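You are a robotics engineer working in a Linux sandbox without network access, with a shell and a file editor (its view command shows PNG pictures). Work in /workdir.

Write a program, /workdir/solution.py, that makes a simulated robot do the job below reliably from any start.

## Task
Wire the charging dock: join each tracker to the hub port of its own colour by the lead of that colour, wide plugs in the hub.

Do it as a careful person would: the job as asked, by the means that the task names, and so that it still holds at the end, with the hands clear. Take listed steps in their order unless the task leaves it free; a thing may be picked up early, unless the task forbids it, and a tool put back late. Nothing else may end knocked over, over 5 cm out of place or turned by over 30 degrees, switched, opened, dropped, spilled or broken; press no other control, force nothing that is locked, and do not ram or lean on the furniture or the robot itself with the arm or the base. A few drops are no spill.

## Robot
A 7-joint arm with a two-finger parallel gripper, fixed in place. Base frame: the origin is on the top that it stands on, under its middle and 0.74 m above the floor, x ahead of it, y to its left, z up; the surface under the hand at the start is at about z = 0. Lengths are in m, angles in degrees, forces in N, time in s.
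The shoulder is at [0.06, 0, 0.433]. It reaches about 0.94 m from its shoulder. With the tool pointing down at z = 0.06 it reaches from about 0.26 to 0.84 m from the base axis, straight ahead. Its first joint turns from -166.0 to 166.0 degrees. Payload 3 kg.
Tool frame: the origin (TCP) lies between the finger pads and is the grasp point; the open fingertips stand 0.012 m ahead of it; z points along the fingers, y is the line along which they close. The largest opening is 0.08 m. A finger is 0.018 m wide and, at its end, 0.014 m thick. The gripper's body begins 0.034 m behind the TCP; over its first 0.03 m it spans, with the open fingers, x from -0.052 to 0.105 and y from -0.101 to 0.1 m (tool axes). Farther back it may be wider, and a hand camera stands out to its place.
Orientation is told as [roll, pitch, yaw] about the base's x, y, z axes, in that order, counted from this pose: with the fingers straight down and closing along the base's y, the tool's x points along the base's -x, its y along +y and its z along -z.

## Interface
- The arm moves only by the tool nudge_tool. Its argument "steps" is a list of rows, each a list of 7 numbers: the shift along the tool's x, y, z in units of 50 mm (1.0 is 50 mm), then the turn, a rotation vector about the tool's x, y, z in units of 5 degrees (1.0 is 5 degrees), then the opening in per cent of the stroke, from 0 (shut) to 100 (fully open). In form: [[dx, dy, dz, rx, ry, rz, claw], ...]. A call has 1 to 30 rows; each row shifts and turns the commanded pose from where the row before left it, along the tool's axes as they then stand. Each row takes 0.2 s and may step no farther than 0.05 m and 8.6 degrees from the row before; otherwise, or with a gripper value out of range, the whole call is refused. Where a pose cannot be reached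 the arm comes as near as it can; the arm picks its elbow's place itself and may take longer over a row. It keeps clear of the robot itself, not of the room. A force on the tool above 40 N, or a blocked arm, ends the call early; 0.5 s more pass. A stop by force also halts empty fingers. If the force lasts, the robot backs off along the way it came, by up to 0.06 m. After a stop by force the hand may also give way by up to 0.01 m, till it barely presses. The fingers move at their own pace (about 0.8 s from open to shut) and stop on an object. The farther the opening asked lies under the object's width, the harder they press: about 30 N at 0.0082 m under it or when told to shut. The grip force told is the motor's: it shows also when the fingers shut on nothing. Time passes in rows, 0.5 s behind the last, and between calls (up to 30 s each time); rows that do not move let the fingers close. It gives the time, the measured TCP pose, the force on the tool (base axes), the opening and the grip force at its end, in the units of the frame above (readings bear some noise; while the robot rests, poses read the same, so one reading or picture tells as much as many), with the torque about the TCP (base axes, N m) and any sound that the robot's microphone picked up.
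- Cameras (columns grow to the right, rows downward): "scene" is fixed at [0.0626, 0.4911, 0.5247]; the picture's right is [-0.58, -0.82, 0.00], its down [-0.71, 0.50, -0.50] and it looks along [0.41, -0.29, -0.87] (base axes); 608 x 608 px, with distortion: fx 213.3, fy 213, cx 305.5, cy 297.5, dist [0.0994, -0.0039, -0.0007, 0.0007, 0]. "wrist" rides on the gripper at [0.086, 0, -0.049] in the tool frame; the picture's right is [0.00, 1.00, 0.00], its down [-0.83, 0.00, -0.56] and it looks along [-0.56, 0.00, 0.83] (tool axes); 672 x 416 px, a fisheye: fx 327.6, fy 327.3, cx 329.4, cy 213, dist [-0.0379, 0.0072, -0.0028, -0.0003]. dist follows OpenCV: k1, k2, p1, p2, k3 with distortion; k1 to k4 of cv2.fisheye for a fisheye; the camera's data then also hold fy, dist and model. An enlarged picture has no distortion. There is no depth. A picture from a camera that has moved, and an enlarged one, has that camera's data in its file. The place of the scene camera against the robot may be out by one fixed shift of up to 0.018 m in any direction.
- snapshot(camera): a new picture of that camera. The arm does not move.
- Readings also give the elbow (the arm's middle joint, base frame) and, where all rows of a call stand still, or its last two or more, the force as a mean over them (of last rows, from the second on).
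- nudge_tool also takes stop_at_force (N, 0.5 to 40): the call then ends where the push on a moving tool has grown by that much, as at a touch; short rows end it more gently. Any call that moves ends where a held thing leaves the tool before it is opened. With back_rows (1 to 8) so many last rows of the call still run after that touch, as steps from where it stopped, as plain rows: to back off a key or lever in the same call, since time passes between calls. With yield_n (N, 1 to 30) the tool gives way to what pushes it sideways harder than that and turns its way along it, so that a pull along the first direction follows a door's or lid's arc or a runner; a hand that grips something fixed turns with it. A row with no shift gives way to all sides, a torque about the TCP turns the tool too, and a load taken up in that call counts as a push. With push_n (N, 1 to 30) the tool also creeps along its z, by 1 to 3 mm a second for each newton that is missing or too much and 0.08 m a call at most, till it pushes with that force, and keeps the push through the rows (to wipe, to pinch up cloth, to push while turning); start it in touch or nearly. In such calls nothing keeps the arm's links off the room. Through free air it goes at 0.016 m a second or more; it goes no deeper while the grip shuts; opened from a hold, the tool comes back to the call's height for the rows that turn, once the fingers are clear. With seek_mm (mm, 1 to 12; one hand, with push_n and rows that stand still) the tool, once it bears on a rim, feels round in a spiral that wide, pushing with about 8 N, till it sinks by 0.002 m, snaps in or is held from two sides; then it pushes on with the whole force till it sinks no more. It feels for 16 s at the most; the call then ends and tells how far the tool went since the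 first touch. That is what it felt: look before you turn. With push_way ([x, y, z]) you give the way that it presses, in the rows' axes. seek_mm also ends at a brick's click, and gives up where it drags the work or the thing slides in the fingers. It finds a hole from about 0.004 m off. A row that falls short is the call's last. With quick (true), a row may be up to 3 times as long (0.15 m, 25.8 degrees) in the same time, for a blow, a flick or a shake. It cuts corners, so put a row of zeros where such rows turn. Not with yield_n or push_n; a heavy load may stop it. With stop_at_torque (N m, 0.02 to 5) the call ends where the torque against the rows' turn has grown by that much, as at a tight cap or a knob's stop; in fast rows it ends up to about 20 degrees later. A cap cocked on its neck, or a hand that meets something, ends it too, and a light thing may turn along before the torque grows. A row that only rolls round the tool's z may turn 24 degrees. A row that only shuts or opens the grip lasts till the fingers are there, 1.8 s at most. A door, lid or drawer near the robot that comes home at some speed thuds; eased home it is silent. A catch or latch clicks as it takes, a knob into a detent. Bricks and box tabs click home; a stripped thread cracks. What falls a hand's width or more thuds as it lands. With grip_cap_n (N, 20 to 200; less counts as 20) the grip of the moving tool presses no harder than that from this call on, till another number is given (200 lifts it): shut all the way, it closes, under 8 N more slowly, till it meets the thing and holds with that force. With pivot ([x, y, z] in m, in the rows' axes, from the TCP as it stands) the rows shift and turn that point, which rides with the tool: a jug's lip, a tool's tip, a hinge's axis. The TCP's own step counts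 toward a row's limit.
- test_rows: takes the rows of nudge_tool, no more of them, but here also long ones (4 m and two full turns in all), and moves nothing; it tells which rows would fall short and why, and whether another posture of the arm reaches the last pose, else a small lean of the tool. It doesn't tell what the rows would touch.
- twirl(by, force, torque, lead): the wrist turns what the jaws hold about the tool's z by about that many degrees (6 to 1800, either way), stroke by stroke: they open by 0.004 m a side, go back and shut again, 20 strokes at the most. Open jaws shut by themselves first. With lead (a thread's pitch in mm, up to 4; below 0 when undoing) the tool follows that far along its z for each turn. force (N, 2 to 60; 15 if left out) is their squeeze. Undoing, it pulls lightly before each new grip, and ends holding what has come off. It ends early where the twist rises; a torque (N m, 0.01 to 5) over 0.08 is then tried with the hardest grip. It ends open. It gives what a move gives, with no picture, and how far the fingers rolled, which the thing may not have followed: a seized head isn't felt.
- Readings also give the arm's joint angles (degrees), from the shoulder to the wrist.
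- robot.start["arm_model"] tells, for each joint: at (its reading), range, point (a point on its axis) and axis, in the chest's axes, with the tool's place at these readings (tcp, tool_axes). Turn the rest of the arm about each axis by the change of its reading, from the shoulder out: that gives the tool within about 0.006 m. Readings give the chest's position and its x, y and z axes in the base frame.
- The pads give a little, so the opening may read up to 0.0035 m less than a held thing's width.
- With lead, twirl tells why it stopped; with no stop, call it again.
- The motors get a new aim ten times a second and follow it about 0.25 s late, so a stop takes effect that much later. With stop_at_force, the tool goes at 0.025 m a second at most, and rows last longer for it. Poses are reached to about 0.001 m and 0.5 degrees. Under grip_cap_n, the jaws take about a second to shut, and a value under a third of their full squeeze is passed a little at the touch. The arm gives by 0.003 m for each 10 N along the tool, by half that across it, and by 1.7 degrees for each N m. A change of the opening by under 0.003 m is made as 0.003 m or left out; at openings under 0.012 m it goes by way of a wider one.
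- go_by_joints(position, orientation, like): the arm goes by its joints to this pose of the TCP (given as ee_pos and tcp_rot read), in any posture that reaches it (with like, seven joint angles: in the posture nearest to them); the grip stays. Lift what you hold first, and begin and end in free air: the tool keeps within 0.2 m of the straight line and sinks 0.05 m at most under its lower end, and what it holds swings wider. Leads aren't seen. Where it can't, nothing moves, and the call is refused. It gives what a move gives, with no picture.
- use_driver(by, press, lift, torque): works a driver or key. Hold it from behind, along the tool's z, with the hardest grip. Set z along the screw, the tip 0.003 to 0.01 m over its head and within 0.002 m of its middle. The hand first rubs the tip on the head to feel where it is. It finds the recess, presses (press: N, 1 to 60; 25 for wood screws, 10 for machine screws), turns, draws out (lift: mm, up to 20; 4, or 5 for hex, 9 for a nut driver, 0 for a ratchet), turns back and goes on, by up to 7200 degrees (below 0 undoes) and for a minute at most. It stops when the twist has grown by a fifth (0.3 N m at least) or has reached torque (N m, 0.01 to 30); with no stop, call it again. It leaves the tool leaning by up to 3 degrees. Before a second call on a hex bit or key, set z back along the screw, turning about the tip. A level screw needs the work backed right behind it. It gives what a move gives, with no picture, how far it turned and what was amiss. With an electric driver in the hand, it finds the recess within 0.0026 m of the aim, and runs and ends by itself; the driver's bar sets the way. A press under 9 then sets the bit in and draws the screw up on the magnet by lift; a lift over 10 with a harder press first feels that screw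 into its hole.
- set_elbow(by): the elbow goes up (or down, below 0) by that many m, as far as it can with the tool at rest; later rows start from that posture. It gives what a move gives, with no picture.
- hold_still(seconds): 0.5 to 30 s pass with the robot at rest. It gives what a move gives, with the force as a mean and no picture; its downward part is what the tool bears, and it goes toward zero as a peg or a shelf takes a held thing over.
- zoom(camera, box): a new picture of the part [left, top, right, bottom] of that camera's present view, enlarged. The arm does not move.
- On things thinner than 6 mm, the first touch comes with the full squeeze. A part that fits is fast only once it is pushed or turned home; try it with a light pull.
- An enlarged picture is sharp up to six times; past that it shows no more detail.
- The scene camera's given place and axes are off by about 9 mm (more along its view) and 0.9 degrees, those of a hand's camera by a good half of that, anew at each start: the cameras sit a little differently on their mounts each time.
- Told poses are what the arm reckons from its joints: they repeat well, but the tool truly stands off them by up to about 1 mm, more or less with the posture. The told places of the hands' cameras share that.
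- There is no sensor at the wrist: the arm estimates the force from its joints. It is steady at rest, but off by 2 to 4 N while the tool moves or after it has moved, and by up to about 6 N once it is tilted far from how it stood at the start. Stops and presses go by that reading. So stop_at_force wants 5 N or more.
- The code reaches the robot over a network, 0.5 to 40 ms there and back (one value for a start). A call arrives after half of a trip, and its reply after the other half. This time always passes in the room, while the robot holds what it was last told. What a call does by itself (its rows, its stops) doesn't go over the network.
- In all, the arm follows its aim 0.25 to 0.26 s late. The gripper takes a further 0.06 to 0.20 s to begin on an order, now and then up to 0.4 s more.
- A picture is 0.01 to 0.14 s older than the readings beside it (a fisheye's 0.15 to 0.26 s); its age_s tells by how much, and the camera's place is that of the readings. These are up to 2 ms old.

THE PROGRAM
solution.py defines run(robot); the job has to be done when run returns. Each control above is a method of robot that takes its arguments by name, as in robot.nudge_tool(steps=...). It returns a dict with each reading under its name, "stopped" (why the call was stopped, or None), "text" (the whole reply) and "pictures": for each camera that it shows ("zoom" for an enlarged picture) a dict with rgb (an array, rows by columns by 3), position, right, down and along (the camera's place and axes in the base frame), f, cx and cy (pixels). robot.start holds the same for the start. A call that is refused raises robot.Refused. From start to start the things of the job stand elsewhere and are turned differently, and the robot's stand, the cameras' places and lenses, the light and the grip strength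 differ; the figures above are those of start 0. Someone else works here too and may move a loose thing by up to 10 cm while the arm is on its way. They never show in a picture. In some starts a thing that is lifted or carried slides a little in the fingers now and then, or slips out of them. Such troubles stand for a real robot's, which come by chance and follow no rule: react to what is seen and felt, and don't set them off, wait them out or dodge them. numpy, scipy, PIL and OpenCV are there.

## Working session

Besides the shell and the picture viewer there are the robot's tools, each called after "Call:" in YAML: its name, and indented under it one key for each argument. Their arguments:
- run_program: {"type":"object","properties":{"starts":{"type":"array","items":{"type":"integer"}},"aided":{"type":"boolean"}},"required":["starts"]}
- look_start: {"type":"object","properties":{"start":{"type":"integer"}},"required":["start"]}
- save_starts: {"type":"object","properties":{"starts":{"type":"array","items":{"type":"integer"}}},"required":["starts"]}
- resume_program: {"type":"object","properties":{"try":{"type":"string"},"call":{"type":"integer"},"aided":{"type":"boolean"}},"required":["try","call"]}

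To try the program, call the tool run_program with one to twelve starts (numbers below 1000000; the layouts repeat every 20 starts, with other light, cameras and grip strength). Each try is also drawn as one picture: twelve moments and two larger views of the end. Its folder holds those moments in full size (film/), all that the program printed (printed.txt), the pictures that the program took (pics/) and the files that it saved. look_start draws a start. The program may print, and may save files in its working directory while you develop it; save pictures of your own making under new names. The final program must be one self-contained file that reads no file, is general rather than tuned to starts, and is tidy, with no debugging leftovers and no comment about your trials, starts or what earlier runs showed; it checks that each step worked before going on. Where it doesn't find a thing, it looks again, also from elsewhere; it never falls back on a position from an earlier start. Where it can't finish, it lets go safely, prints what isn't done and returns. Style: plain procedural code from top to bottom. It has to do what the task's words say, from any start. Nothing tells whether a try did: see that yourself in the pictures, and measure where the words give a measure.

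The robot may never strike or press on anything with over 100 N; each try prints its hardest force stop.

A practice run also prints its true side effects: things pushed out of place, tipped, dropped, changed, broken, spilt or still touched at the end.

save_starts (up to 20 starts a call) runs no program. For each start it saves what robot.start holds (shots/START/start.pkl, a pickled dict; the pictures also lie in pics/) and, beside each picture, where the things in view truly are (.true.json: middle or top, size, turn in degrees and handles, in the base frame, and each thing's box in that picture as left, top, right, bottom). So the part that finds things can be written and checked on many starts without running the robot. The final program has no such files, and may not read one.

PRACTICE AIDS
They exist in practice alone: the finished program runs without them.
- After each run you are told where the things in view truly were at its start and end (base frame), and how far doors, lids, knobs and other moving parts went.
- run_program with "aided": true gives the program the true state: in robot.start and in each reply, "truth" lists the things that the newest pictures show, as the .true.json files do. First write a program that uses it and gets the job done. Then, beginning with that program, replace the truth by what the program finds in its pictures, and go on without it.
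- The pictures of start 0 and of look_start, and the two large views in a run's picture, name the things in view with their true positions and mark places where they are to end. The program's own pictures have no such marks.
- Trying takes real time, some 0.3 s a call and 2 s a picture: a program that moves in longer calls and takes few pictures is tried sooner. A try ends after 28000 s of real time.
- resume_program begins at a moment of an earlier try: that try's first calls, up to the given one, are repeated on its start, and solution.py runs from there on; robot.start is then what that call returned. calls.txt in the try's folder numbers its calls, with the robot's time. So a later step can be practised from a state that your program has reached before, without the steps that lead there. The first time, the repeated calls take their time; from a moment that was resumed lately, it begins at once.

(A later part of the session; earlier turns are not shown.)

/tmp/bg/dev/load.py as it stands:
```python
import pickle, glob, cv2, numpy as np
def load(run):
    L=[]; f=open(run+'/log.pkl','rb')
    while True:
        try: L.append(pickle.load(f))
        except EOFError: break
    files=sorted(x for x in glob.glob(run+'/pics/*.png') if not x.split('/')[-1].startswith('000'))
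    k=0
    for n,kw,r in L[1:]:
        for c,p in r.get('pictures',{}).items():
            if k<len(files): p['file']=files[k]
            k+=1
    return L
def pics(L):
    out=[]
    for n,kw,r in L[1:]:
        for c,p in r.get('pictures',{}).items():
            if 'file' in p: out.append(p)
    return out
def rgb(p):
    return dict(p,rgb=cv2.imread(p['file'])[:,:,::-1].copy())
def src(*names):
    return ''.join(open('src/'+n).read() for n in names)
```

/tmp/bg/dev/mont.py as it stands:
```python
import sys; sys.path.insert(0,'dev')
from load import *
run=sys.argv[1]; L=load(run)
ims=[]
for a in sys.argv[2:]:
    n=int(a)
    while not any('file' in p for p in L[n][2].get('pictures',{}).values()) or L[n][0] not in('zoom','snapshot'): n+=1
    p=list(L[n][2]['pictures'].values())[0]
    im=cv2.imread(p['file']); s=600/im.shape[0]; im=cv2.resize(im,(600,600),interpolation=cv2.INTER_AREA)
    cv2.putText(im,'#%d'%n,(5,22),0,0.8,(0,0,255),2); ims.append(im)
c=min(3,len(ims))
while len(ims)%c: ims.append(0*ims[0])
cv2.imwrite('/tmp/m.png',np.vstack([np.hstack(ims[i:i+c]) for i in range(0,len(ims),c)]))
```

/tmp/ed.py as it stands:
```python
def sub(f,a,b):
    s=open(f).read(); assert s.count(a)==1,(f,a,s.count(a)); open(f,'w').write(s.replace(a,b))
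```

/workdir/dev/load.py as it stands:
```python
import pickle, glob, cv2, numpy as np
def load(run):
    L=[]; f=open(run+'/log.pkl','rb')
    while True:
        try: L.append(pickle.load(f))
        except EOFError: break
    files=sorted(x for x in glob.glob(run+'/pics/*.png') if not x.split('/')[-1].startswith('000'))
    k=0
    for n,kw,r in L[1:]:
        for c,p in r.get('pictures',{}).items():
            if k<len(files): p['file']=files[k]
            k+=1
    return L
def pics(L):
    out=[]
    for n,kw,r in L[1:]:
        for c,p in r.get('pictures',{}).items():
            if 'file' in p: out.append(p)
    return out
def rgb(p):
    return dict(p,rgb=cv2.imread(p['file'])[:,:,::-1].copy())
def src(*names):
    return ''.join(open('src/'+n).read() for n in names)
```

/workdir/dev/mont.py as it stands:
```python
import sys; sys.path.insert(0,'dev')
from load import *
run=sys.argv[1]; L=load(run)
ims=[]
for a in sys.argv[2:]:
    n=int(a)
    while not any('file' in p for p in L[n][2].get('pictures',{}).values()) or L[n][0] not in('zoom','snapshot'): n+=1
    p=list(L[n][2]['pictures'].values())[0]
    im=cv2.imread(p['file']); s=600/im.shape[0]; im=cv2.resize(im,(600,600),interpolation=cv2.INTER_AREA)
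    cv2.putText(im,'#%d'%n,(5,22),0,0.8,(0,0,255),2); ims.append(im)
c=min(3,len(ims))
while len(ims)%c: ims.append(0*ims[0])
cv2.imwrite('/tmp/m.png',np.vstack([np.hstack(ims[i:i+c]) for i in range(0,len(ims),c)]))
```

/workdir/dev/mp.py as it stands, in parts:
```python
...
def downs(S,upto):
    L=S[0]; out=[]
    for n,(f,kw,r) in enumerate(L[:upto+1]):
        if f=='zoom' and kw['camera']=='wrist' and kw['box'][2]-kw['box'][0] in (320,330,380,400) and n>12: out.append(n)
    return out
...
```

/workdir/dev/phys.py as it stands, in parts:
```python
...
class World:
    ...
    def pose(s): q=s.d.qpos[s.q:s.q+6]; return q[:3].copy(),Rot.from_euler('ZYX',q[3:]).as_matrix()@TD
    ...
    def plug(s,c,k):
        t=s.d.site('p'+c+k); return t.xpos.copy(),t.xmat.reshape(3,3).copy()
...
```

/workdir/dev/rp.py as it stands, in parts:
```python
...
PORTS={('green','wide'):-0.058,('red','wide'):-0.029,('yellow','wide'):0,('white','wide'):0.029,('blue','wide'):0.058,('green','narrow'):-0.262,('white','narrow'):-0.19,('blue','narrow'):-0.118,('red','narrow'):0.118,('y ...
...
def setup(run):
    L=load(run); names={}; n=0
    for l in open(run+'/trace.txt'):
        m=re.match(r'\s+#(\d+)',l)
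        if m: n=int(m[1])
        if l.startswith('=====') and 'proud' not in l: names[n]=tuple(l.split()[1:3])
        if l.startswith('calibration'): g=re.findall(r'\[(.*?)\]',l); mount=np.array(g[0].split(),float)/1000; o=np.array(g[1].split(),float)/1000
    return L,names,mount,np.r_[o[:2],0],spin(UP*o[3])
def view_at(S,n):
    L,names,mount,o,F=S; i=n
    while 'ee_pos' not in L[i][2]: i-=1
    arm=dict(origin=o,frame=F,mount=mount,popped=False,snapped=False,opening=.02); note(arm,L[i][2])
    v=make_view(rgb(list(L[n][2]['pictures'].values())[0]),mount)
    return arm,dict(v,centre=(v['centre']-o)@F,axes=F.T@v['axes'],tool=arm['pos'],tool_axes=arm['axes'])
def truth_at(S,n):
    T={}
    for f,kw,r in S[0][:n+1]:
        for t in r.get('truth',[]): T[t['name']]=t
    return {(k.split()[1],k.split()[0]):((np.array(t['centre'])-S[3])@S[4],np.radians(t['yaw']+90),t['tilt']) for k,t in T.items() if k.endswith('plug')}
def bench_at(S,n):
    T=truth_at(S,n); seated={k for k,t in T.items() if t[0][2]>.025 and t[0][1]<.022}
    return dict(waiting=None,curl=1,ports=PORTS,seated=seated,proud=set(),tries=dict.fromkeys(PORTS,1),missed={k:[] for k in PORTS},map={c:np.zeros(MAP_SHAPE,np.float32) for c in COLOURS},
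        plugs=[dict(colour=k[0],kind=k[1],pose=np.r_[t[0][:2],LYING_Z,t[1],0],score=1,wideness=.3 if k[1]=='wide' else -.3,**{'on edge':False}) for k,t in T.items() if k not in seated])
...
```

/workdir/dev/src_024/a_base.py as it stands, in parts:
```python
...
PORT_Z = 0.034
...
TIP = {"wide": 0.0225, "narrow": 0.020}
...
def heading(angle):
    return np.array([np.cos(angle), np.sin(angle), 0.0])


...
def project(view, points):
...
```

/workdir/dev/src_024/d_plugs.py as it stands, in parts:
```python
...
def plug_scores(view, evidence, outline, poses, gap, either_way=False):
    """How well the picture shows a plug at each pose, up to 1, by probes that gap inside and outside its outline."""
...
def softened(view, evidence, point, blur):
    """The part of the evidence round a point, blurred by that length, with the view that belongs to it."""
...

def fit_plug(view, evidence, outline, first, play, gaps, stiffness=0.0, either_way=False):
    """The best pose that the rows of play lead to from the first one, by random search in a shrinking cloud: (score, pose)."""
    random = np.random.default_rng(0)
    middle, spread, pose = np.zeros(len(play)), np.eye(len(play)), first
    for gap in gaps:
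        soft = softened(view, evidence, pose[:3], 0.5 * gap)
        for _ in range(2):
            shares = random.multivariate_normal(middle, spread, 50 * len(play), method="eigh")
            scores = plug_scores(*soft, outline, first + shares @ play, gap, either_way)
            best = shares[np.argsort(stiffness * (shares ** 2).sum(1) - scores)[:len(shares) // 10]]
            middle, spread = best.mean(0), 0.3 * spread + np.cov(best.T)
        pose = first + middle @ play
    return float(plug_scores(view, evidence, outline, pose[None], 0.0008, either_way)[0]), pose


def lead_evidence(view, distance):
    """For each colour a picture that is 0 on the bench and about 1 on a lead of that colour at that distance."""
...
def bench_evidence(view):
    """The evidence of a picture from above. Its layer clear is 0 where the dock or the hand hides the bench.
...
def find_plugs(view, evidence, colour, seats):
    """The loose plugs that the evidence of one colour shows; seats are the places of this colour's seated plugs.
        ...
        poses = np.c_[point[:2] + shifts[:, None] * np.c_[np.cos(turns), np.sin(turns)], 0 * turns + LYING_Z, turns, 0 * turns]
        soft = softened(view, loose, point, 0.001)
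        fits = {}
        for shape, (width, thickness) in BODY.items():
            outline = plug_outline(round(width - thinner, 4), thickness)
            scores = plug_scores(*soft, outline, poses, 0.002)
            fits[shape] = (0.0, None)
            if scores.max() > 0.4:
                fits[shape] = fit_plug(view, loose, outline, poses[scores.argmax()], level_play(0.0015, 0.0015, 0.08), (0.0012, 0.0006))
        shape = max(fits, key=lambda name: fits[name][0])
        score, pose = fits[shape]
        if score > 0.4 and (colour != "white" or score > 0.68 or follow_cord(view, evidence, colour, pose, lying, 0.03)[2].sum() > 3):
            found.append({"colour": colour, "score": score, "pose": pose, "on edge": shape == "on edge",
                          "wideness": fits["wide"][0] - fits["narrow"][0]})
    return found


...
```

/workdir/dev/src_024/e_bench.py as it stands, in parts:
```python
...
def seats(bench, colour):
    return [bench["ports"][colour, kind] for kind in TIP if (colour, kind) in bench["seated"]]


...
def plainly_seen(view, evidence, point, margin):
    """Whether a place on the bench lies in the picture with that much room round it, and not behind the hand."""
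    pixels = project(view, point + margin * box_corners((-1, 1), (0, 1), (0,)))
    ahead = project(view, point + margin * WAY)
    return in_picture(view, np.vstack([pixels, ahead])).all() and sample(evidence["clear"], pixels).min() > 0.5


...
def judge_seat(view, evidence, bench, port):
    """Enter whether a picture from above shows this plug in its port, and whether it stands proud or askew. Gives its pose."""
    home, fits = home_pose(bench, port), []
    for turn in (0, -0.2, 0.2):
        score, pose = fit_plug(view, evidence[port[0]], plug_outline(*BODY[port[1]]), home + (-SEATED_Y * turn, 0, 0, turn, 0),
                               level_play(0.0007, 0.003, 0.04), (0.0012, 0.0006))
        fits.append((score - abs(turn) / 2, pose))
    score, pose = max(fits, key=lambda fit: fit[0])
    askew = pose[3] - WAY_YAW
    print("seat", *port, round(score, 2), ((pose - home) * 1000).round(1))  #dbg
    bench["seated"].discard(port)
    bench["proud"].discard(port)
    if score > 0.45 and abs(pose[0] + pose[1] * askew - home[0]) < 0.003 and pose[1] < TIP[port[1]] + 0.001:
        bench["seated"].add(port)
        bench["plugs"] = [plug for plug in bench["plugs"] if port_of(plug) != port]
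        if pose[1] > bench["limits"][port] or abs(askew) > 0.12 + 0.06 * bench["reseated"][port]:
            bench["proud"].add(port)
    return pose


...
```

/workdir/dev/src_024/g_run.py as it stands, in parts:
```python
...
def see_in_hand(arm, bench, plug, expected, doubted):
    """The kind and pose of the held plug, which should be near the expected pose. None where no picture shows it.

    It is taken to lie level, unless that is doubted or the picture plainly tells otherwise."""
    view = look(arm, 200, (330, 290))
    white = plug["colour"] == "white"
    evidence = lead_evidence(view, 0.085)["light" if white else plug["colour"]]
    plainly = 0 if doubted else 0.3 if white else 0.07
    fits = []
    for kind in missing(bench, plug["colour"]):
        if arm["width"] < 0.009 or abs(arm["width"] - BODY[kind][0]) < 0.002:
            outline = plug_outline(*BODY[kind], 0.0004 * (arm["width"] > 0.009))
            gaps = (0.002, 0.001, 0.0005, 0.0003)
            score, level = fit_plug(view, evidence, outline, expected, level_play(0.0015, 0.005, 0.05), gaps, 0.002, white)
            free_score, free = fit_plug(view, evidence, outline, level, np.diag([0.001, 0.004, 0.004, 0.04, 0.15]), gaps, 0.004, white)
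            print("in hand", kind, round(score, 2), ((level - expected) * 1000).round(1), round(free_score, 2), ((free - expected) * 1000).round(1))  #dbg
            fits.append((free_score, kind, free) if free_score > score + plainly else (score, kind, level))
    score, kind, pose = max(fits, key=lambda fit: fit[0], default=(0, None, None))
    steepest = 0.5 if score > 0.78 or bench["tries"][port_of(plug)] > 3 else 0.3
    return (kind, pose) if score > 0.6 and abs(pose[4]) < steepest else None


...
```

```bash
cd /workdir; cat > dev/ci.py <<'EOF'
# insertion attempts: hold, truth of the tip against the port just before the push, outcome
exec(open('dev/mp.py').read())
rows=[]
for run in ARGS:
    S=setup(run); L=S[0]; lines=open(run+'/trace.txt').read().split('\n'); n=0; cur=None; hold=None; att=None
    for l in lines:
        m=re.match(r'\s+#(\d+)',l)
        if m: n=int(m[1]); continue
        w=l.split()
        if l.startswith('====='): cur=(w[1],w[2]); k=0; att=None; hold='reseat'
        elif l.startswith('grip'): hold=w[1]
        elif l.startswith('in hand'):
            if att and att['n']==n: continue
            nums=[float(x) for x in re.findall(r'-?\d+\.?\d*',l)]
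            att=dict(run=run[5:],n=n,port=cur,hold=hold,k=k,ls=nums[0],lv=nums[1:6],fs=nums[6],fr=nums[7:12],out=[]); k+=1; rows.append(att)
            try:
                T=truth_at(S,n)[cur]; arm,_=view_at(S,n); att['T']=T; att['tcp']=arm['pos']; att['axes']=arm['axes']
                if L[n+1][0]=='nudge_tool' and ('push_n' in L[n+2][1] or L[n+2][1].get('stop_at_force')==34 or L[n+1][2]['stopped']):
                    T=truth_at(S,n+1)[cur]; p=np.radians(T[2]-90); ln=TIP[cur[1]]
                    att['err']=((T[0][0]-PORTS[cur])*1000,(T[0][2]+ln*np.sin(p)-PORT_Z)*1000,T[2]-90)
            except Exception as e: pass
        elif att and w and w[0] in('seek','press','short','seat','put'):
            if w[0]=='seat':
                if len([o for o in att['out'] if o.startswith('seat')])==0: att['out'].append('seat%s'%w[3])
            else: att['out'].append(w[0]+(w[1][:4] if w[0]!='put' else ''))
pickle.dump(rows,open('/tmp/ci.pkl','wb'))
for r in rows:
    if r['hold']=='collar': print(r['run'],r['n'],r['port'][0][0]+r['port'][1][0],r['k'],'L %.2f y%.1f'%(r['ls'],r['lv'][1]),'F %.2f y%.1f z%.1f p%d'%(r['fs'],*r['fr'][1:3],r['fr'][4]),'err',np.round(r.get('err',()),1),*r['out'])
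EOF
python3 dev/ci.py runs/022_* runs/023_* runs/024_*
```

```text
022_start100 189 rw 0 L 0.90 y-0.4 F 0.91 y0.8 z-1.4 p-8 err [0.5 0.8 2. ] pressTrue seat0.7
022_start100 221 ww 0 L 0.99 y-0.0 F 1.02 y0.3 z-0.2 p26 err [ 0.5 -0.2  2. ] pressTrue seat0.97
022_start102 85 rw 0 L 0.74 y3.7 F 0.98 y0.7 z2.0 p-155 err [0.6 0.2 3. ] seeksnap seat0.69
022_start102 124 yw 0 L 0.92 y0.6 F 0.93 y0.5 z0.2 p-20 err [-0.4 -0.2  2. ] pressTrue seat0.55
022_start102 297 ww 0 L 0.99 y0.4 F 1.01 y-0.1 z0.7 p-26 err [-0.4 -0.2  2. ] pressTrue seat0.95
022_start107 174 rw 0 L 0.83 y-1.9 F 0.84 y-0.8 z-1.2 p-31 err [0.  0.2 3. ] pressTrue seat0.73
022_start107 192 ww 0 L 1.00 y1.6 F 0.99 y-0.2 z-0.7 p-235 err [0.  0.8 2. ] pressTrue seat0.98
022_start109 219 rw 0 L 0.70 y0.5 F 0.87 y1.8 z0.4 p143 err [-1.4  2.2  3. ] seeksnap seat0.63
022_start109 236 ww 0 L 0.99 y-2.0 F 1.00 y-3.0 z2.1 p-67 err [-1.4  0.4  1. ] pressTrue seat0.96
022_start114 268 rw 0 L 0.90 y0.5 F 0.90 y0.8 z-0.4 p-9 err [-0.6  0.8  2. ] pressTrue seat0.64
022_start114 285 ww 0 L 0.97 y1.0 F 0.87 y0.6 z-0.1 p-82 err [-0.6  0.4  1. ] pressTrue seat0.98
022_start115 172 rn 0 L 0.44 y-0.6 F 0.45 y2.7 z-4.5 p-111 err [-0.6  1.   3. ] pressTrue seat0.72
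022_start115 189 rw 0 L 0.86 y-0.4 F 0.89 y1.3 z-2.1 p-18 err [-0.6 -0.2  2. ] pressTrue seat0.76
022_start115 217 ww 0 L 1.05 y0.2 F 0.96 y0.8 z-1.1 p11 err [-1.6  0.2  3. ] pressFals short5.5 seat0.79
022_start116 126 bw 0 L 0.50 y3.3 F 0.71 y2.7 z4.8 p-384 err [] put
022_start116 148 bw 0 L 0.39 y3.6 F 0.78 y0.0 z8.3 p-307 err [] put
022_start116 206 rw 0 L 0.86 y-2.9 F 0.86 y-2.3 z-0.1 p-59 err [0.3 1.8 2. ] pressTrue seat0.78
022_start116 224 ww 0 L 1.01 y0.3 F 1.02 y-0.1 z0.5 p26 err [-0.7  0.2  3. ] pressTrue seat0.95
022_start116 312 bw 0 L 0.41 y2.1 F 0.80 y-0.7 z8.0 p-394 err [] put
022_start116 335 bw 0 L 0.40 y2.7 F 0.74 y-0.7 z8.4 p-328 err [] put
022_start116 350 bw 0 L 0.39 y2.9 F 0.80 y-0.2 z8.1 p-372 err [] put
022_start116 364 bw 0 L 0.44 y3.0 F 0.75 y0.6 z6.8 p-317 err [] put
022_start116 379 bw 0 L 0.44 y2.9 F 0.82 y0.9 z7.3 p-458 err [] put
022_start116 393 bw 0 L 0.40 y2.9 F 0.84 y-0.3 z9.4 p-443 err [] put
022_start116 408 bw 0 L 0.38 y3.1 F 0.83 y0.3 z8.0 p-380 err [] put
022_start116 422 bw 0 L 0.40 y3.6 F 0.77 y0.2 z8.2 p-320 err [] put
022_start116 437 bw 0 L 0.38 y2.8 F 0.79 y0.1 z8.6 p-429 err [] put
022_start116 451 bw 0 L 0.44 y2.3 F 0.81 y0.1 z6.8 p-392 err [] put
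022_start117 161 rn 0 L 0.41 y-0.2 F 0.54 y4.8 z-5.7 p-218 err [ 0.4 -0.3  2. ] pressTrue seat0.73
022_start117 178 rw 0 L 0.90 y0.4 F 0.90 y0.4 z-0.0 p1 err [0.4 0.8 2. ] pressTrue seat0.82
022_start117 265 ww 0 L 1.00 y-0.1 F 1.03 y0.2 z0.3 p-49 err [ 0.4 -0.2  2. ] pressTrue seat0.98
022_start118 170 rw 0 L 0.81 y0.6 F 0.82 y2.0 z-2.0 p-9 err [-0.5  0.2  3. ] pressTrue seat0.8
022_start118 288 ww 0 L 1.04 y1.2 F 1.03 y-0.9 z0.3 p-210 err [-0.5  0.8  2. ] pressTrue seat0.96
023_start120 181 bw 0 L 0.92 y-0.6 F 0.92 y0.5 z-1.3 p-8 err [0.2 0.8 2. ] pressTrue seat0.82
023_start120 214 rw 0 L 0.92 y-2.9 F 0.92 y-2.0 z-1.0 p-10 err [ 0.2 -0.2  2. ] pressTrue seat0.71
023_start120 232 ww 0 L 1.02 y0.5 F 0.99 y0.0 z0.2 p13 err [ 0.2 -0.2  2. ] pressTrue seat0.98
023_start122 113 rw 0 L 0.86 y-0.5 F 0.85 y0.8 z-1.8 p-13 err [ 1.5 -0.2  2. ] pressTrue seat0.8
023_start122 196 ww 0 L 1.02 y-0.3 F 1.01 y0.6 z-1.5 p-70 err [1.5 0.8 2. ] pressTrue seat0.97
023_start122 259 bw 0 L 0.90 y-0.5 F 0.90 y0.9 z-1.9 p-44 err [0.5 0.8 2. ] pressTrue seat0.73
023_start128 83 yw 0 L 0.91 y2.7 F 0.91 y2.0 z1.0 p26 err [-1.1  2.   5. ] pressTrue seat0.61
023_start128 127 rn 0 L 0.54 y1.4 F 0.63 y5.9 z-6.0 p-220 err [-1.1  1.   3. ] pressTrue seat0.57
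023_start128 145 rw 0 L 0.92 y3.0 F 0.91 y2.6 z0.5 p-13 err [-0.1 -0.2  2. ] pressTrue seat0.62
023_start128 215 ww 0 L 1.02 y1.8 F 1.06 y0.8 z1.3 p-25 err [-0.1 -0.6  1. ] pressTrue seat0.97
023_start130 104 bw 0 L 0.86 y0.2 F 0.89 y1.2 z-1.4 p-19 err [ 0.7 -0.2  2. ] pressTrue seat0.81
023_start130 121 bn 0 L 0.88 y-0.2 F 0.85 y-0.6 z0.6 p0 err [0.7 0.7 2. ] pressTrue seat0.68
023_start130 159 rw 0 L 0.90 y0.4 F 0.90 y0.8 z-0.5 p0 err [0.7 2.2 3. ] pressTrue seat0.68
023_start130 218 ww 0 L 1.01 y0.0 F 0.92 y-0.8 z-0.3 p-99 err [ 0.7 -0.2  2. ] pressTrue seat0.97
023_start131 87 yw 0 L 0.91 y-0.8 F 0.91 y0.4 z-1.5 p-17 err [ 0.6 -0.2  2. ] pressTrue seat0.76
023_start131 179 rw 0 L 0.89 y0.9 F 0.90 y2.0 z-1.3 p-11 err [0.6 0.8 2. ] pressTrue seat0.79
023_start131 213 ww 0 L 0.75 y3.4 F 1.01 y-0.6 z5.2 p-101 err [ 0.6  3.8 -3. ] pressFals short10.5
023_start131 217 ww 1 L 0.83 y4.0 F 1.05 y-1.2 z3.3 p-225 err [0.6 2.  5. ] seeksnap seat0.97
023_start133 129 rw 0 L 0.91 y0.0 F 0.91 y0.1 z-0.1 p-9 err [0.9 0.8 2. ] pressTrue seat0.74
023_start133 213 ww 0 L 1.01 y0.9 F 1.03 y-0.1 z1.3 p42 err [-0.1 -0.2  2. ] pressTrue seat0.96
023_start134 169 rw 0 L 0.92 y0.8 F 0.91 y0.7 z0.2 p-8 err [-0.7  0.8  2. ] pressTrue seat0.7
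023_start134 186 ww 0 L 1.06 y0.9 F 1.03 y-0.4 z1.2 p-5 err [ 0.3 -0.2  2. ] pressTrue seat0.97
023_start135 183 rn 0 L 0.54 y-1.6 F 0.63 y2.7 z-6.0 p-186 err [-1.6  0.   3. ] pressFals short6.1
023_start135 187 rn 1 L 0.43 y-0.2 F 0.53 y3.6 z-5.7 p-296 err [-1.6  0.7  5. ] seek4.4 pressTrue seat0.65
023_start135 206 rw 0 L 0.69 y1.7 F 0.83 y2.8 z0.9 p198 err [0.4 1.2 3. ] seeksnap seat0.71
023_start135 251 ww 0 L 0.83 y2.5 F 1.00 y0.5 z3.7 p-162 err [-1.5  0.  -5. ] pressFals short8.1
023_start135 255 ww 1 L 0.86 y1.8 F 0.99 y-2.3 z2.6 p-226 err [-0.6 -0.4  4. ] seek3.3 pressTrue seat0.97
023_start136 125 bw 0 L 0.39 y0.5 F 0.85 y-1.8 z7.3 p-393 err [] put
023_start136 189 rw 0 L 0.89 y-1.5 F 0.90 y-0.1 z-1.8 p-5 err [-0.3 -0.2  2. ] pressTrue seat0.8
023_start136 207 ww 0 L 1.03 y-1.0 F 1.04 y0.3 z-1.4 p1 err [-0.3 -0.2  2. ] pressTrue seat0.98
023_start136 245 wn 0 L 0.95 y0.1 F 0.98 y-1.6 z1.4 p-101 err [-0.3  0.3 -2. ] pressTrue seat0.97
023_start138 118 rw 0 L 0.79 y0.1 F 0.87 y1.0 z-1.7 p14 err [0.9 2.8 2. ] pressTrue seat0.76
023_start138 165 bw 0 L 0.91 y-0.4 F 0.91 y0.5 z-1.1 p-22 err [ 0.9 -0.6  1. ] pressTrue seat0.79
023_start138 197 ww 0 L 0.93 y-3.6 F 1.00 y-2.6 z-1.5 p-30 err [0.9 0.8 2. ] pressTrue seat0.99
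024_start140 164 rw 0 L 0.89 y0.6 F 0.89 y2.1 z-1.7 p-16 err [-0.1 -0.2  2. ] pressTrue seat0.77
024_start140 196 ww 0 L 0.97 y4.1 F 1.10 y1.6 z1.2 p-163 err [-1.1  0.4 -4. ] pressTrue seat0.98
024_start142 122 rw 0 L 0.89 y1.5 F 0.89 y2.1 z-0.7 p-11 err [-0.6 -0.2  2. ] pressTrue seat0.76
024_start142 193 ww 0 L 1.08 y-1.4 F 1.07 y-1.5 z0.1 p-21 err [-1.6  0.8  2. ] pressTrue seat0.96
024_start145 191 rw 0 L 0.79 y-1.7 F 0.90 y-0.7 z-0.6 p-87 err [0.7 3.  5. ] seek9.0 pressFals short9.8
024_start145 197 rw 1 L 0.81 y0.1 F 0.85 y0.7 z-1.0 p-69 err [-0.3  5.1  8. ] seek-23.
024_start145 219 ww 0 L 1.02 y-0.4 F 1.02 y0.2 z-0.7 p15 err [-0.3  0.8  2. ] pressTrue seat0.97
024_start145 282 rw 0 L 0.88 y0.5 F 0.91 y1.3 z-1.0 p-12 err [-0.3  1.2  3. ] pressTrue seat0.79
024_start148 84 yw 0 L 0.91 y1.9 F 0.91 y2.0 z-0.2 p-5 err [ 0.6 -0.2  2. ] pressTrue seat0.73
024_start148 118 rw 0 L 0.91 y1.7 F 0.91 y2.1 z-0.4 p-2 err [-0.4 -0.2  2. ] pressTrue seat0.8
024_start148 135 rn 0 L 0.91 y1.3 F 0.92 y0.3 z1.4 p1 err [0.6 0.  3. ] pressTrue seat0.6
024_start148 318 ww 0 L 1.04 y2.0 F 1.03 y1.0 z0.9 p22 err [0.6 0.4 1. ] pressTrue seat0.98
024_start149 160 rw 0 L 0.89 y1.2 F 0.91 y2.8 z-2.1 p-13 err [-0.7 -0.2  2. ] pressTrue seat0.77
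024_start149 192 ww 0 L 0.87 y2.8 F 1.06 y1.9 z0.5 p-92 err [-1.7  0.2 -2. ] pressTrue seat0.96
024_start154 130 rw 0 L 0.90 y-0.9 F 0.91 y0.2 z-1.5 p-2 err [ 0.4 -0.2  2. ] pressTrue seat0.81
024_start154 217 ww 0 L 0.97 y-1.0 F 0.97 y-0.3 z-1.6 p-71 err [ 0.4 -0.2  2. ] pressTrue seat0.98
024_start155 149 rn 0 L 0.49 y0.2 F 0.57 y4.7 z-5.2 p-215 err [ 0.9 -0.3  2. ] pressTrue seat0.69
024_start155 166 rw 0 L 0.92 y-0.4 F 0.92 y-0.4 z-0.1 p-3 err [ 0.9 -0.2  2. ] pressTrue seat0.8
024_start155 184 ww 0 L 1.03 y0.5 F 0.83 y0.2 z0.3 p-48 err [-0.1  0.2  3. ] pressTrue seat0.99
024_start156 128 bw 0 L 0.41 y1.2 F 0.90 y-1.6 z8.5 p-391 err [ 0.2 -2.   0. ] seek2.3 pressFals short-0.8 seat0.03
024_start156 161 bw 0 L 0.51 y8.6 F 0.54 y3.4 z4.7 p186 err [] put
024_start156 226 rw 0 L 0.90 y-1.0 F 0.90 y-0.1 z-1.1 p-14 err [ 0.2 -0.2  2. ] pressTrue seat0.71
024_start156 243 ww 0 L 0.97 y0.0 F 0.95 y-1.3 z0.8 p-29 err [0.2 0.8 2. ] pressTrue seat0.96
024_start156 276 wn 0 L 0.98 y2.2 F 1.00 y-1.5 z4.3 p14 err [0.2 5.  3. ] pressFals short7.5
024_start156 280 wn 1 L 0.97 y0.8 F 1.01 y0.4 z0.2 p-78 err [0.2 3.1 6. ] seek-1.6 pressFals short-1.6 pressFals seat0.02
024_start156 387 bn 0 L 0.24 y2.9 F 0.55 y3.6 z-2.6 p-382 err [ 0.2 -1.   3. ] seek3.8 pressTrue seat0.6
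024_start156 601 bw 0 L 0.39 y4.7 F 0.38 y6.0 z0.1 p-185 err [] put
024_start157 187 rw 0 L 0.91 y0.0 F 0.91 y0.7 z-1.0 p-11 err [2.2 0.8 2. ] pressTrue seat0.66
024_start157 243 ww 0 L 0.99 y-0.5 F 0.98 y-0.3 z-0.2 p8 err [1.2 0.2 3. ] pressTrue seat0.98
024_start158 98 rw 0 L 0.91 y-0.3 F 0.91 y0.7 z-1.2 p-18 err [ 0.6 -0.2  2. ] pressTrue seat0.79
024_start158 165 ww 0 L 1.01 y-0.5 F 1.04 y-0.9 z0.4 p-38 err [0.6 0.8 2. ] pressTrue seat0.97
```

```bash
cd /workdir; python3 dev/mont.py runs/024_start156 330 333 341 343 136 398 407 427 436; python3 - <<'EOF'
import pickle,numpy as np
for r in pickle.load(open('/tmp/ci.pkl','rb')):
    if r['hold']=='body' and (r['port'][0]=='white' and r['fs']-r['ls']>0.05 or r['out'] and r['out'][0]=='pressFals' and float(r['out'][1][5:])>4.5 or r['out'] and r['out'][0].startswith('seek') and r['out'][0]!='seeksnap'): print(r['run'],r['n'],r['port'][0][0]+r['port'][1][0],r['k'],'L %.2f y%.1f'%(r['ls'],r['lv'][1]),'F %.2f y%.1f z%.1f p%d'%(r['fs'],*r['fr'][1:3],r['fr'][4]),'err',np.round(r.get('err',()),1),*r['out'])
EOF
```

```text
022_start100 33 gn 1 L 0.92 y-0.2 F 0.92 y-0.6 z0.7 p31 err [1.5 0.7 5. ] seek1.7 pressFals short2.2 pressTrue seat0.78
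022_start100 53 gw 0 L 0.77 y0.6 F 0.79 y2.7 z-2.3 p-47 err [0.5 0.2 3. ] pressFals short6.7
022_start100 74 yw 0 L 0.82 y0.2 F 0.82 y1.4 z-1.4 p-41 err [0.5 0.2 3. ] pressFals short6.3
022_start100 79 yw 1 L 0.84 y0.4 F 0.85 y1.6 z-1.5 p-44 err [0.5 2.6 4. ] seek2.7 pressFals short3.2 pressTrue seat0.64
022_start100 119 bw 0 L 0.93 y0.6 F 0.94 y1.7 z-1.9 p-38 err [0.5 0.8 2. ] pressFals short4.7 pressTrue seat0.81
022_start100 264 wn 0 L 0.97 y0.7 F 1.02 y2.2 z-2.9 p-125 err [0.5 0.7 2. ] pressFals short3.8
022_start102 43 gw 0 L 0.82 y0.5 F 0.86 y1.3 z-1.0 p-68 err [-0.4  0.8  2. ] pressFals short6.9
022_start102 230 rn 0 L 0.42 y9.5 F 0.62 y1.3 z9.2 p-203 err [-0.4  1.8 11. ] seek4.1 pressFals short3.9
022_start107 69 yn 0 L 0.79 y-1.1 F 0.78 y-3.9 z2.1 p-17 err [0.  1.4 4. ] pressFals short5.9
022_start107 89 yw 0 L 0.90 y0.9 F 0.89 y1.8 z-0.9 p-8 err [0.  0.8 2. ] pressFals short4.7 pressTrue seat0.66
022_start109 52 gw 0 L 0.79 y-0.7 F 0.96 y1.1 z-3.5 p21 err [-0.4  4.   5. ] pressFals short9.8
022_start114 119 yn 0 L 0.52 y0.3 F 0.92 y-1.2 z4.2 p-95 err [-0.6 -2.7  1. ] seek2.3 pressFals short2.8 pressTrue seat0.52
022_start114 140 bw 0 L 0.87 y-0.5 F 0.87 y-0.1 z-0.4 p8 err [-0.6  0.8  2. ] pressFals short4.8 pressTrue seat0.75
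022_start115 45 gw 0 L 0.79 y-0.7 F 0.85 y1.6 z-2.9 p-62 err [0.4 0.2 3. ] pressFals short5.7 pressTrue seat0.94
022_start115 247 wn 0 L 1.02 y0.3 F 1.07 y0.1 z-1.2 p-119 err [0.4 0.7 2. ] pressTrue seat0.98
022_start116 65 yw 0 L 0.88 y0.7 F 0.88 y0.4 z0.3 p13 err [-0.7  0.8  2. ] pressFals short4.7 pressTrue seat0.81
022_start116 85 yn 0 L 0.74 y0.2 F 0.79 y-0.9 z1.7 p-33 err [0.3 0.7 2. ] pressFals short4.7
022_start116 262 wn 0 L 0.84 y4.8 F 1.09 y1.1 z0.8 p-277 err [] put
022_start116 276 wn 0 L 0.91 y1.3 F 1.07 y-1.4 z2.4 p-188 err [-0.7 -0.1 -6. ] pressFals short6.1
022_start117 45 gw 0 L 0.70 y0.5 F 0.81 y2.0 z-2.0 p-103 err [1.4 5.1 8. ] seek5.2 pressTrue seat0.91
022_start118 306 wn 0 L 1.00 y0.1 F 1.05 y2.9 z-3.4 p-110 err [-0.5  0.7  2. ] pressFals short0.9 pressFals seat0.97
023_start120 43 gw 0 L 0.79 y1.3 F 0.82 y2.9 z-1.9 p-68 err [0.2 0.8 2. ] pressFals short6.3
023_start120 84 yw 0 L 0.81 y0.2 F 0.83 y1.6 z-1.6 p-56 err [0.2 0.8 2. ] pressFals short5.7 pressTrue seat0.6
023_start120 269 wn 1 L 1.02 y0.4 F 1.07 y2.3 z-3.2 p-165 err [ 0.2  8.5 10. ] seek7.8 pressFals short8.2
023_start120 276 wn 2 L 0.93 y0.4 F 1.05 y-2.1 z2.6 p4 err [-0.8  8.8 14. ] seek7.7 pressFals short7.9 put
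023_start122 42 gw 0 L 0.78 y0.3 F 0.85 y3.0 z-3.2 p-93 err [1.5 5.7 7. ] seek9.9 pressFals short8.5
023_start122 48 gw 1 L 0.87 y1.0 F 0.95 y1.6 z-0.6 p-90 err [0.5 5.7 7. ] seek3.0 pressFals short3.4 pressTrue seat0.93
023_start130 48 gw 0 L 0.88 y7.3 F 0.95 y8.6 z-2.0 p-192 err [0.7 5.1 8. ] seek8.3 pressFals short9.0
023_start131 233 wn 0 L 1.02 y0.4 F 1.07 y-2.5 z0.6 p-349 err [0.6 1.  3. ] pressFals short3.8
023_start131 238 wn 1 L 0.96 y0.0 F 1.02 y1.1 z0.9 p-194 err [ 0.6  4.2 15. ] seek3.0 pressFals short4.2
023_start131 245 wn 2 L 1.06 y-2.9 F 1.02 y-1.7 z-1.9 p10 err [ 0.6  2.5 13. ] seek-0.4 pressFals short0.1 pressTrue seat0.99
023_start133 88 yw 0 L 0.88 y2.2 F 0.84 y2.5 z-0.1 p-26 err [-0.1 -0.2  2. ] pressFals short6.7
023_start134 118 bn 0 L 0.72 y0.8 F 0.94 y-0.3 z0.4 p-100 err [0.3 0.  3. ] seek1.2 pressFals short1.7 pressTrue seat0.62
023_start134 218 wn 0 L 1.01 y2.9 F 1.06 y3.6 z-1.8 p-161 err [ 0.3 -0.   0. ] pressTrue seat0.97
023_start135 45 gw 0 L 0.77 y0.9 F 0.86 y3.8 z-3.7 p-140 err [-0.5  7.9 10. ] seek3.5 pressFals short3.9 seat0.91
023_start136 231 wn 0 L 0.95 y9.9 F 1.03 y9.6 z-0.9 p-144 err [] put
023_start138 63 yw 0 L 0.93 y-0.5 F 0.94 y-0.3 z-0.5 p9 err [ 0.9 -0.2  2. ] pressFals short6.1
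023_start138 215 wn 0 L 0.88 y3.7 F 1.05 y1.3 z0.4 p-258 err [ 0.9 -0.3  2. ] pressFals short0.8 pressTrue seat0.99
024_start140 78 yw 0 L 0.81 y-0.6 F 0.82 y0.8 z-1.6 p-47 err [-1.1  0.2  3. ] pressFals short6.1
024_start142 58 gw 0 L 0.81 y0.9 F 0.86 y2.8 z-2.3 p-77 err [-1.6 -0.2  2. ] pressFals short6.4
024_start149 209 wn 0 L 1.05 y-0.7 F 1.05 y0.1 z-1.5 p-74 err [-1.7  2.   3. ] pressFals short6.8
024_start154 48 gw 0 L 0.81 y-0.2 F 0.82 y1.6 z-2.2 p-47 err [0.4 0.8 2. ] pressFals short5.6 pressTrue seat0.96
024_start154 184 bn 0 L 0.73 y-2.9 F 0.98 y-2.9 z-2.0 p-340 err [ 0.4 -5.4 -4. ] seek-16.
024_start154 249 wn 0 L 0.87 y2.1 F 1.01 y0.6 z-1.7 p-235 err [0.4 0.3 1. ] pressTrue seat0.99
024_start155 201 wn 0 L 1.02 y0.5 F 1.07 y0.5 z0.1 p-104 err [0.9 0.7 2. ] pressTrue seat0.99
024_start156 79 yw 0 L 0.85 y0.8 F 0.82 y1.1 z-0.2 p-27 err [ 0.2 -0.2  2. ] pressFals short6.2
024_start156 84 yw 1 L 0.87 y-0.1 F 0.88 y0.4 z-0.5 p-9 err [0.2 1.2 3. ] seek3.4 pressFals short3.9 pressTrue seat0.65
024_start157 119 bn 0 L 0.69 y-2.4 F 0.98 y-1.2 z-3.2 p-381 err [ 0.2 -6.8 -8. ] seek-16.
024_start157 123 bn 1 L 0.70 y3.3 F 0.83 y7.3 z-9.1 p-74 err [  0.2 -15.1 -41. ] seek-17.
024_start157 165 rn 0 L 0.90 y0.8 F 0.90 y-0.0 z1.1 p-15 err [0.2 1.7 2. ] pressFals short4.6
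024_start158 77 yw 0 L 0.84 y0.7 F 0.86 y2.6 z-2.2 p-74 err [ 1.6 -0.2  2. ] pressFals short5.9
```

View /tmp/m.png

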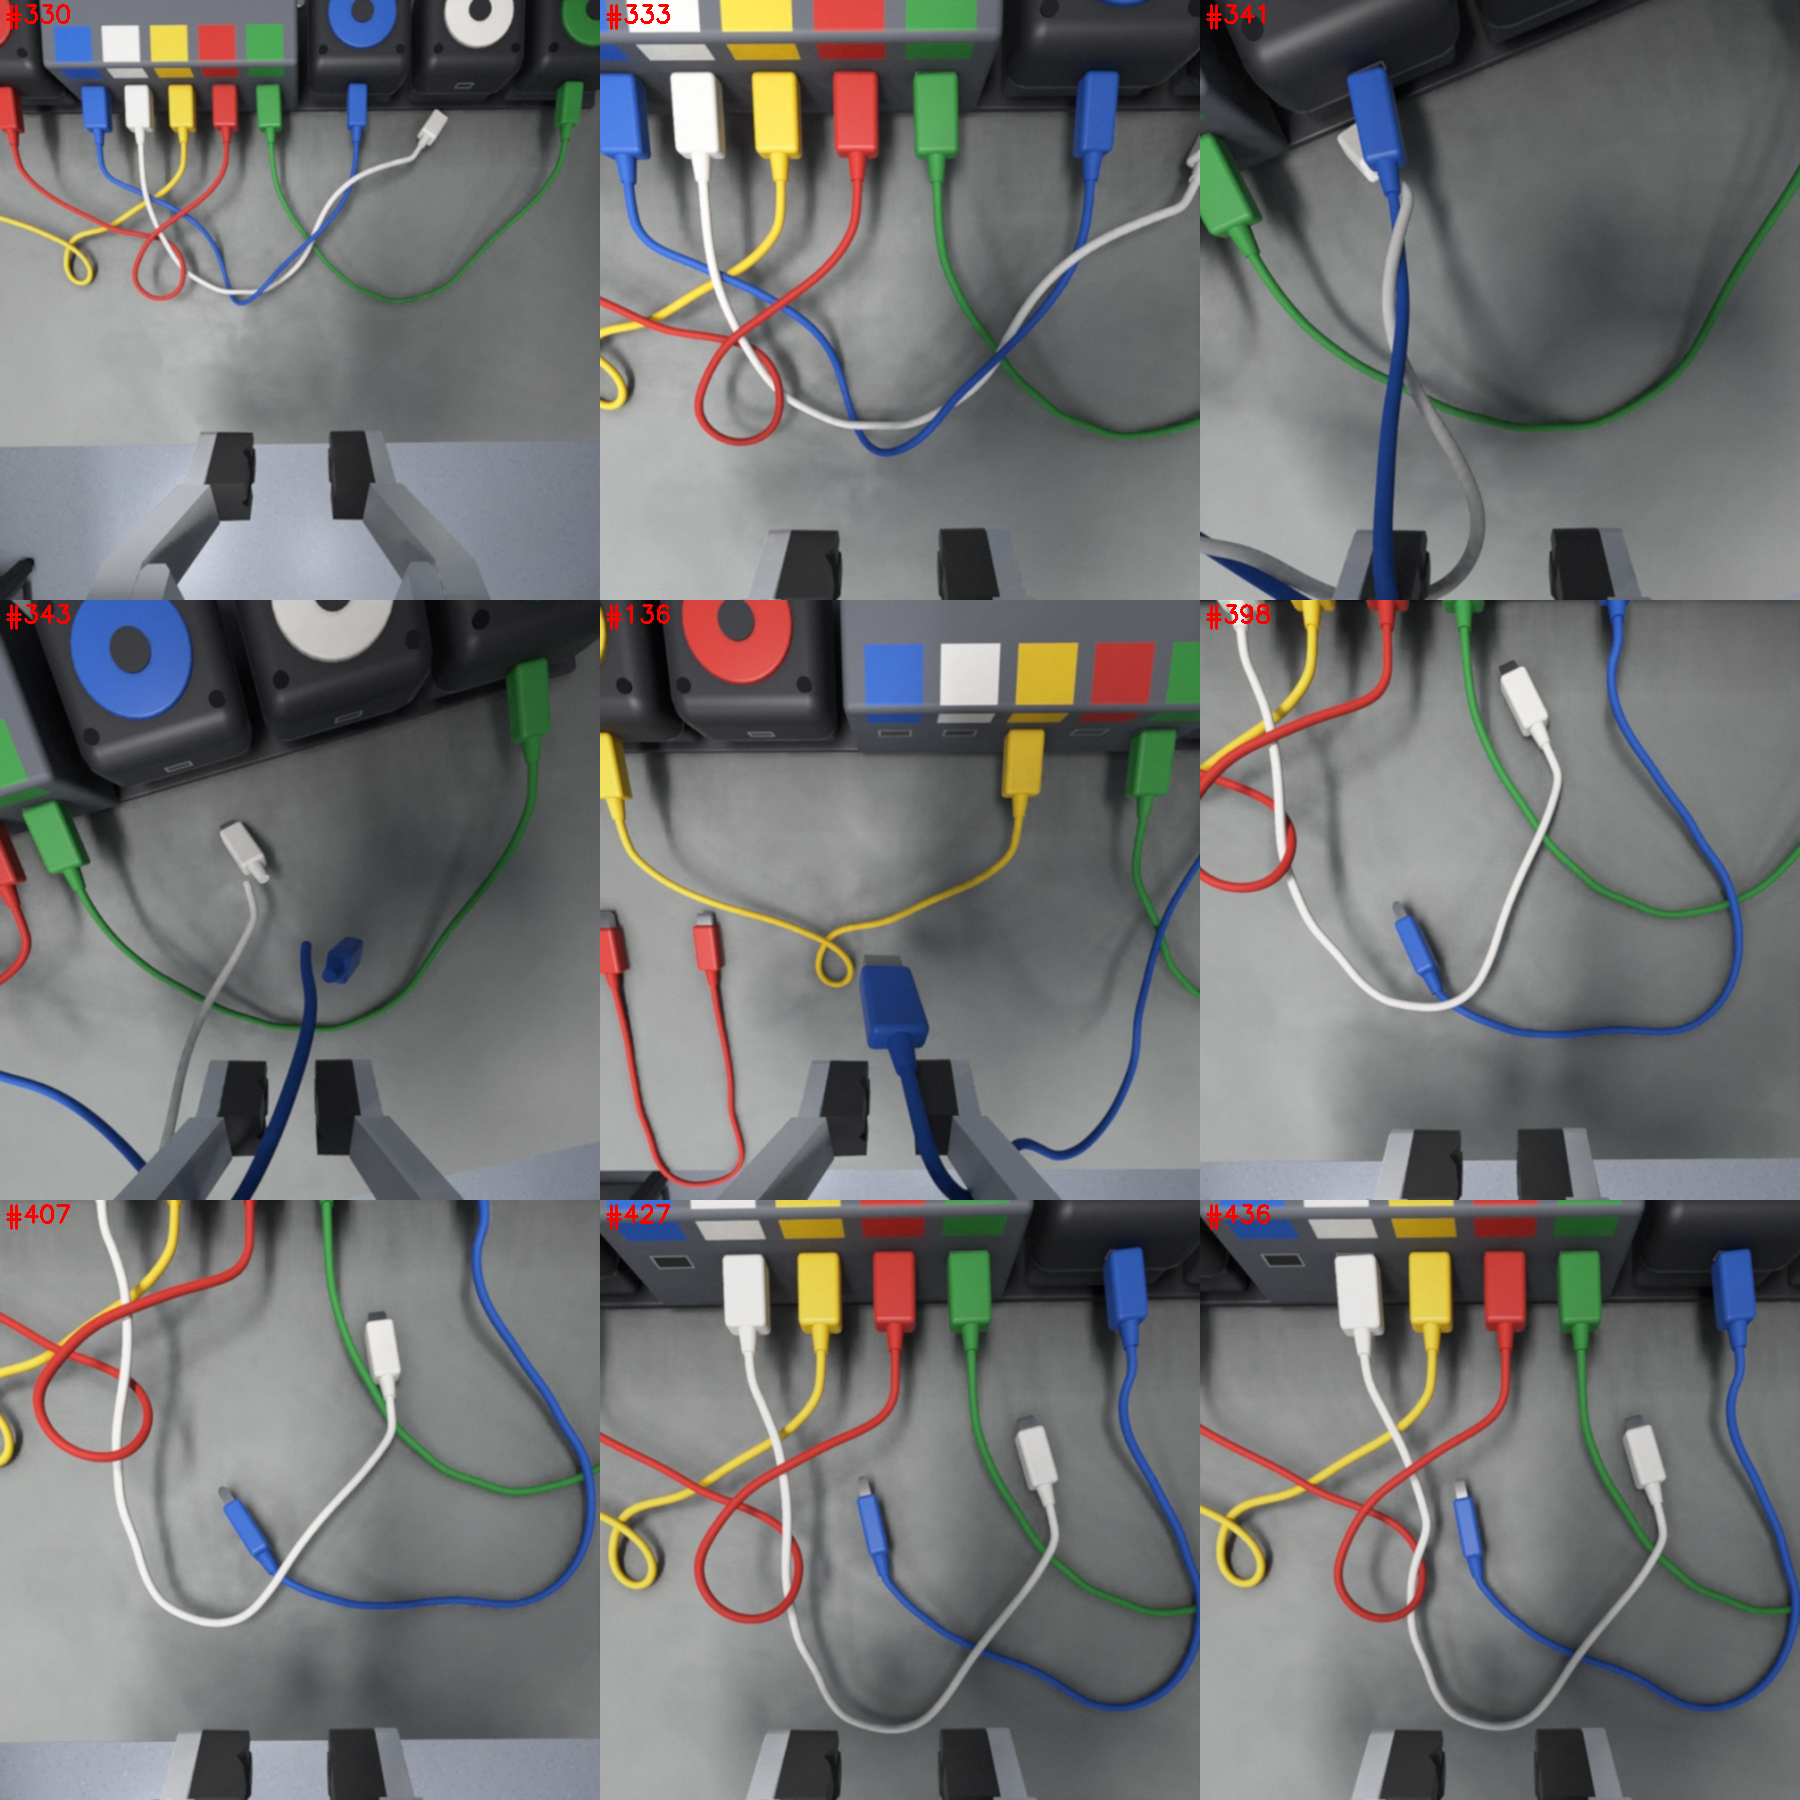

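```bash
cd /workdir; python3 - <<'EOF'
import sys; sys.path.insert(0,'/tmp')
from ed import sub
A,D,E,F,G=['src/%s.py'%n for n in ('a_base','d_plugs','e_bench','f_grip','g_run')]
sub(D,'''def fit_plug(view, evidence, outline, first, play, gaps, stiffness=0.0, either_way=False):
    """The best pose that the rows of play lead to from the first one, by random search in a shrinking cloud: (score, pose)."""
''','''def fit_plug(sights, outline, first, play, gaps, stiffness=0.0, either_way=False):
    """The best pose that the rows of play lead to from the first one, by random search in a shrinking cloud: (score, pose).

    A sight is a view with its evidence."""
''')
sub(D,'''        soft = softened(view, evidence, pose[:3], 0.5 * gap)
        for _ in range(2):''','''        soft = [softened(*sight, pose[:3], 0.5 * gap) for sight in sights]
        for _ in range(2):''')
sub(D,'scores = plug_scores(*soft, outline, first + shares @ play, gap, either_way)','scores = np.mean([plug_scores(*sight, outline, first + shares @ play, gap, either_way) for sight in soft], 0)')
sub(D,'return float(plug_scores(view, evidence, outline, pose[None], 0.0008, either_way)[0]), pose','return float(np.mean([plug_scores(*sight, outline, pose[None], 0.0008, either_way) for sight in sights])), pose')
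sub(D,'fit_plug(view, loose, outline,','fit_plug([(view, loose)], outline,')
sub(E,'fit_plug(view, evidence[port[0]], plug_outline','fit_plug([(view, evidence[port[0]])], plug_outline')
sub(G,'''    evidence = lead_evidence(view, 0.085)["light" if white else plug["colour"]]
''','''    sights = [(view, lead_evidence(view, 0.085)["light" if white else plug["colour"]])]
''')
sub(G,'fit_plug(view, evidence, outline, expected','fit_plug(sights, outline, expected')
sub(G,'fit_plug(view, evidence, outline, level','fit_plug(sights, outline, level')
EOF
grep -n "fit_plug" src/*.py dev/fake.py | cut -c1-150
cat > dev/tv0.py <<'EOF'
# collect pairs of top views of a plug that was not moved in between
exec(open('dev/mp.py').read())
out=[]
for run in ARGS[1:]:
    S=setup(run); D=downs(S,9999); cache={}
    def V(n):
        if n not in cache:
            if len(cache)>12: cache.pop(next(iter(cache)))
            a,v=view_at(S,n); cache[n]=(v,None)
        return cache[n][0]
    last={}
    for n,port in S[1].items():
        if n not in D: continue
        T=truth_at(S,n).get(port)
        if T is None or T[0][2]>0.03: continue
        odd=T[0][2]>0.0062 or abs(T[2]-90)>5
        v=V(n); best=None
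        for m in D:
            if m==n or abs(m-n)>45 or m<16: continue
            U=truth_at(S,m).get(port)
            if U is None or np.linalg.norm(U[0]-T[0])>0.0015 or abs(U[2]-T[2])>3 or abs(np.sin(U[1]-T[1]))>.06: continue
            p=list(S[0][m][2]['pictures'].values())[0]; c=(np.array(p['position'])-S[3])@S[4]
            base=abs((c-v['centre'])@heading(T[1]+np.pi/2))
            if 0.03<base and np.linalg.norm((c-T[0])[:2])<0.125 and (best is None or abs(base-.06)<best[0]): best=(abs(base-.06),m,base)
        if not best: continue
        ev=bench_evidence(v); b=bench_at(S,n); ps=[p for p in find_plugs(v,ev,port[0],seats(b,port[0])) if np.linalg.norm(p['pose'][:2]-T[0][:2])<0.012]
        if not ps: continue
        p=max(ps,key=lambda p:p['score']); p['kind']=port[1]
        if not odd and p['score']>0.9: continue
        w=V(best[1]); ew=bench_evidence(w)
        if not plainly_seen(w,ew,p['pose'][:3],0.02): continue
        def crop(v,e):
            c=project(v,p['pose'][:3]).astype(int); x0,y0=max(c[0]-170,0),max(c[1]-170,0)
            return dict(v,rgb=v['rgb'][y0:y0+340,x0:x0+340].copy(),cx=v['cx']-x0,cy=v['cy']-y0),e[port[0]][y0:y0+340,x0:x0+340].copy()
        out.append(dict(run=run[5:],n=n,m=best[1],base=best[2],plug=p,T=T,sights=[crop(v,ev),crop(w,ew)]))
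pickle.dump(out,open(ARGS[0],'wb')); print(len(out))
EOF
(python3 dev/tv0.py /tmp/tv1.pkl runs/022_* runs/023_start12* runs/019_start8* & python3 dev/tv0.py /tmp/tv2.pkl runs/023_start13* runs/024_* ; wait) 2>&1 | tail
```

```text
src/d_plugs.py:60:def fit_plug(sights, outline, first, play, gaps, stiffness=0.0, either_way=False):
src/d_plugs.py:162:                fits[shape] = fit_plug([(view, loose)], outline, poses[scores.argmax()], level_play(0.0015, 0.0015, 0.08), (0.0012,
src/e_bench.py:134:        score, pose = fit_plug([(view, evidence[port[0]])], plug_outline(*BODY[port[1]]), home + (-SEATED_Y * turn, 0, 0, turn, 0),
src/g_run.py:169:            score, level = fit_plug(sights, outline, expected, level_play(0.0015, 0.005, 0.05), gaps, 0.002, white)
src/g_run.py:170:            free_score, free = fit_plug(sights, outline, level, np.diag([0.001, 0.004, 0.004, 0.04, 0.15]), gaps, 0.004, white)
52
62
```

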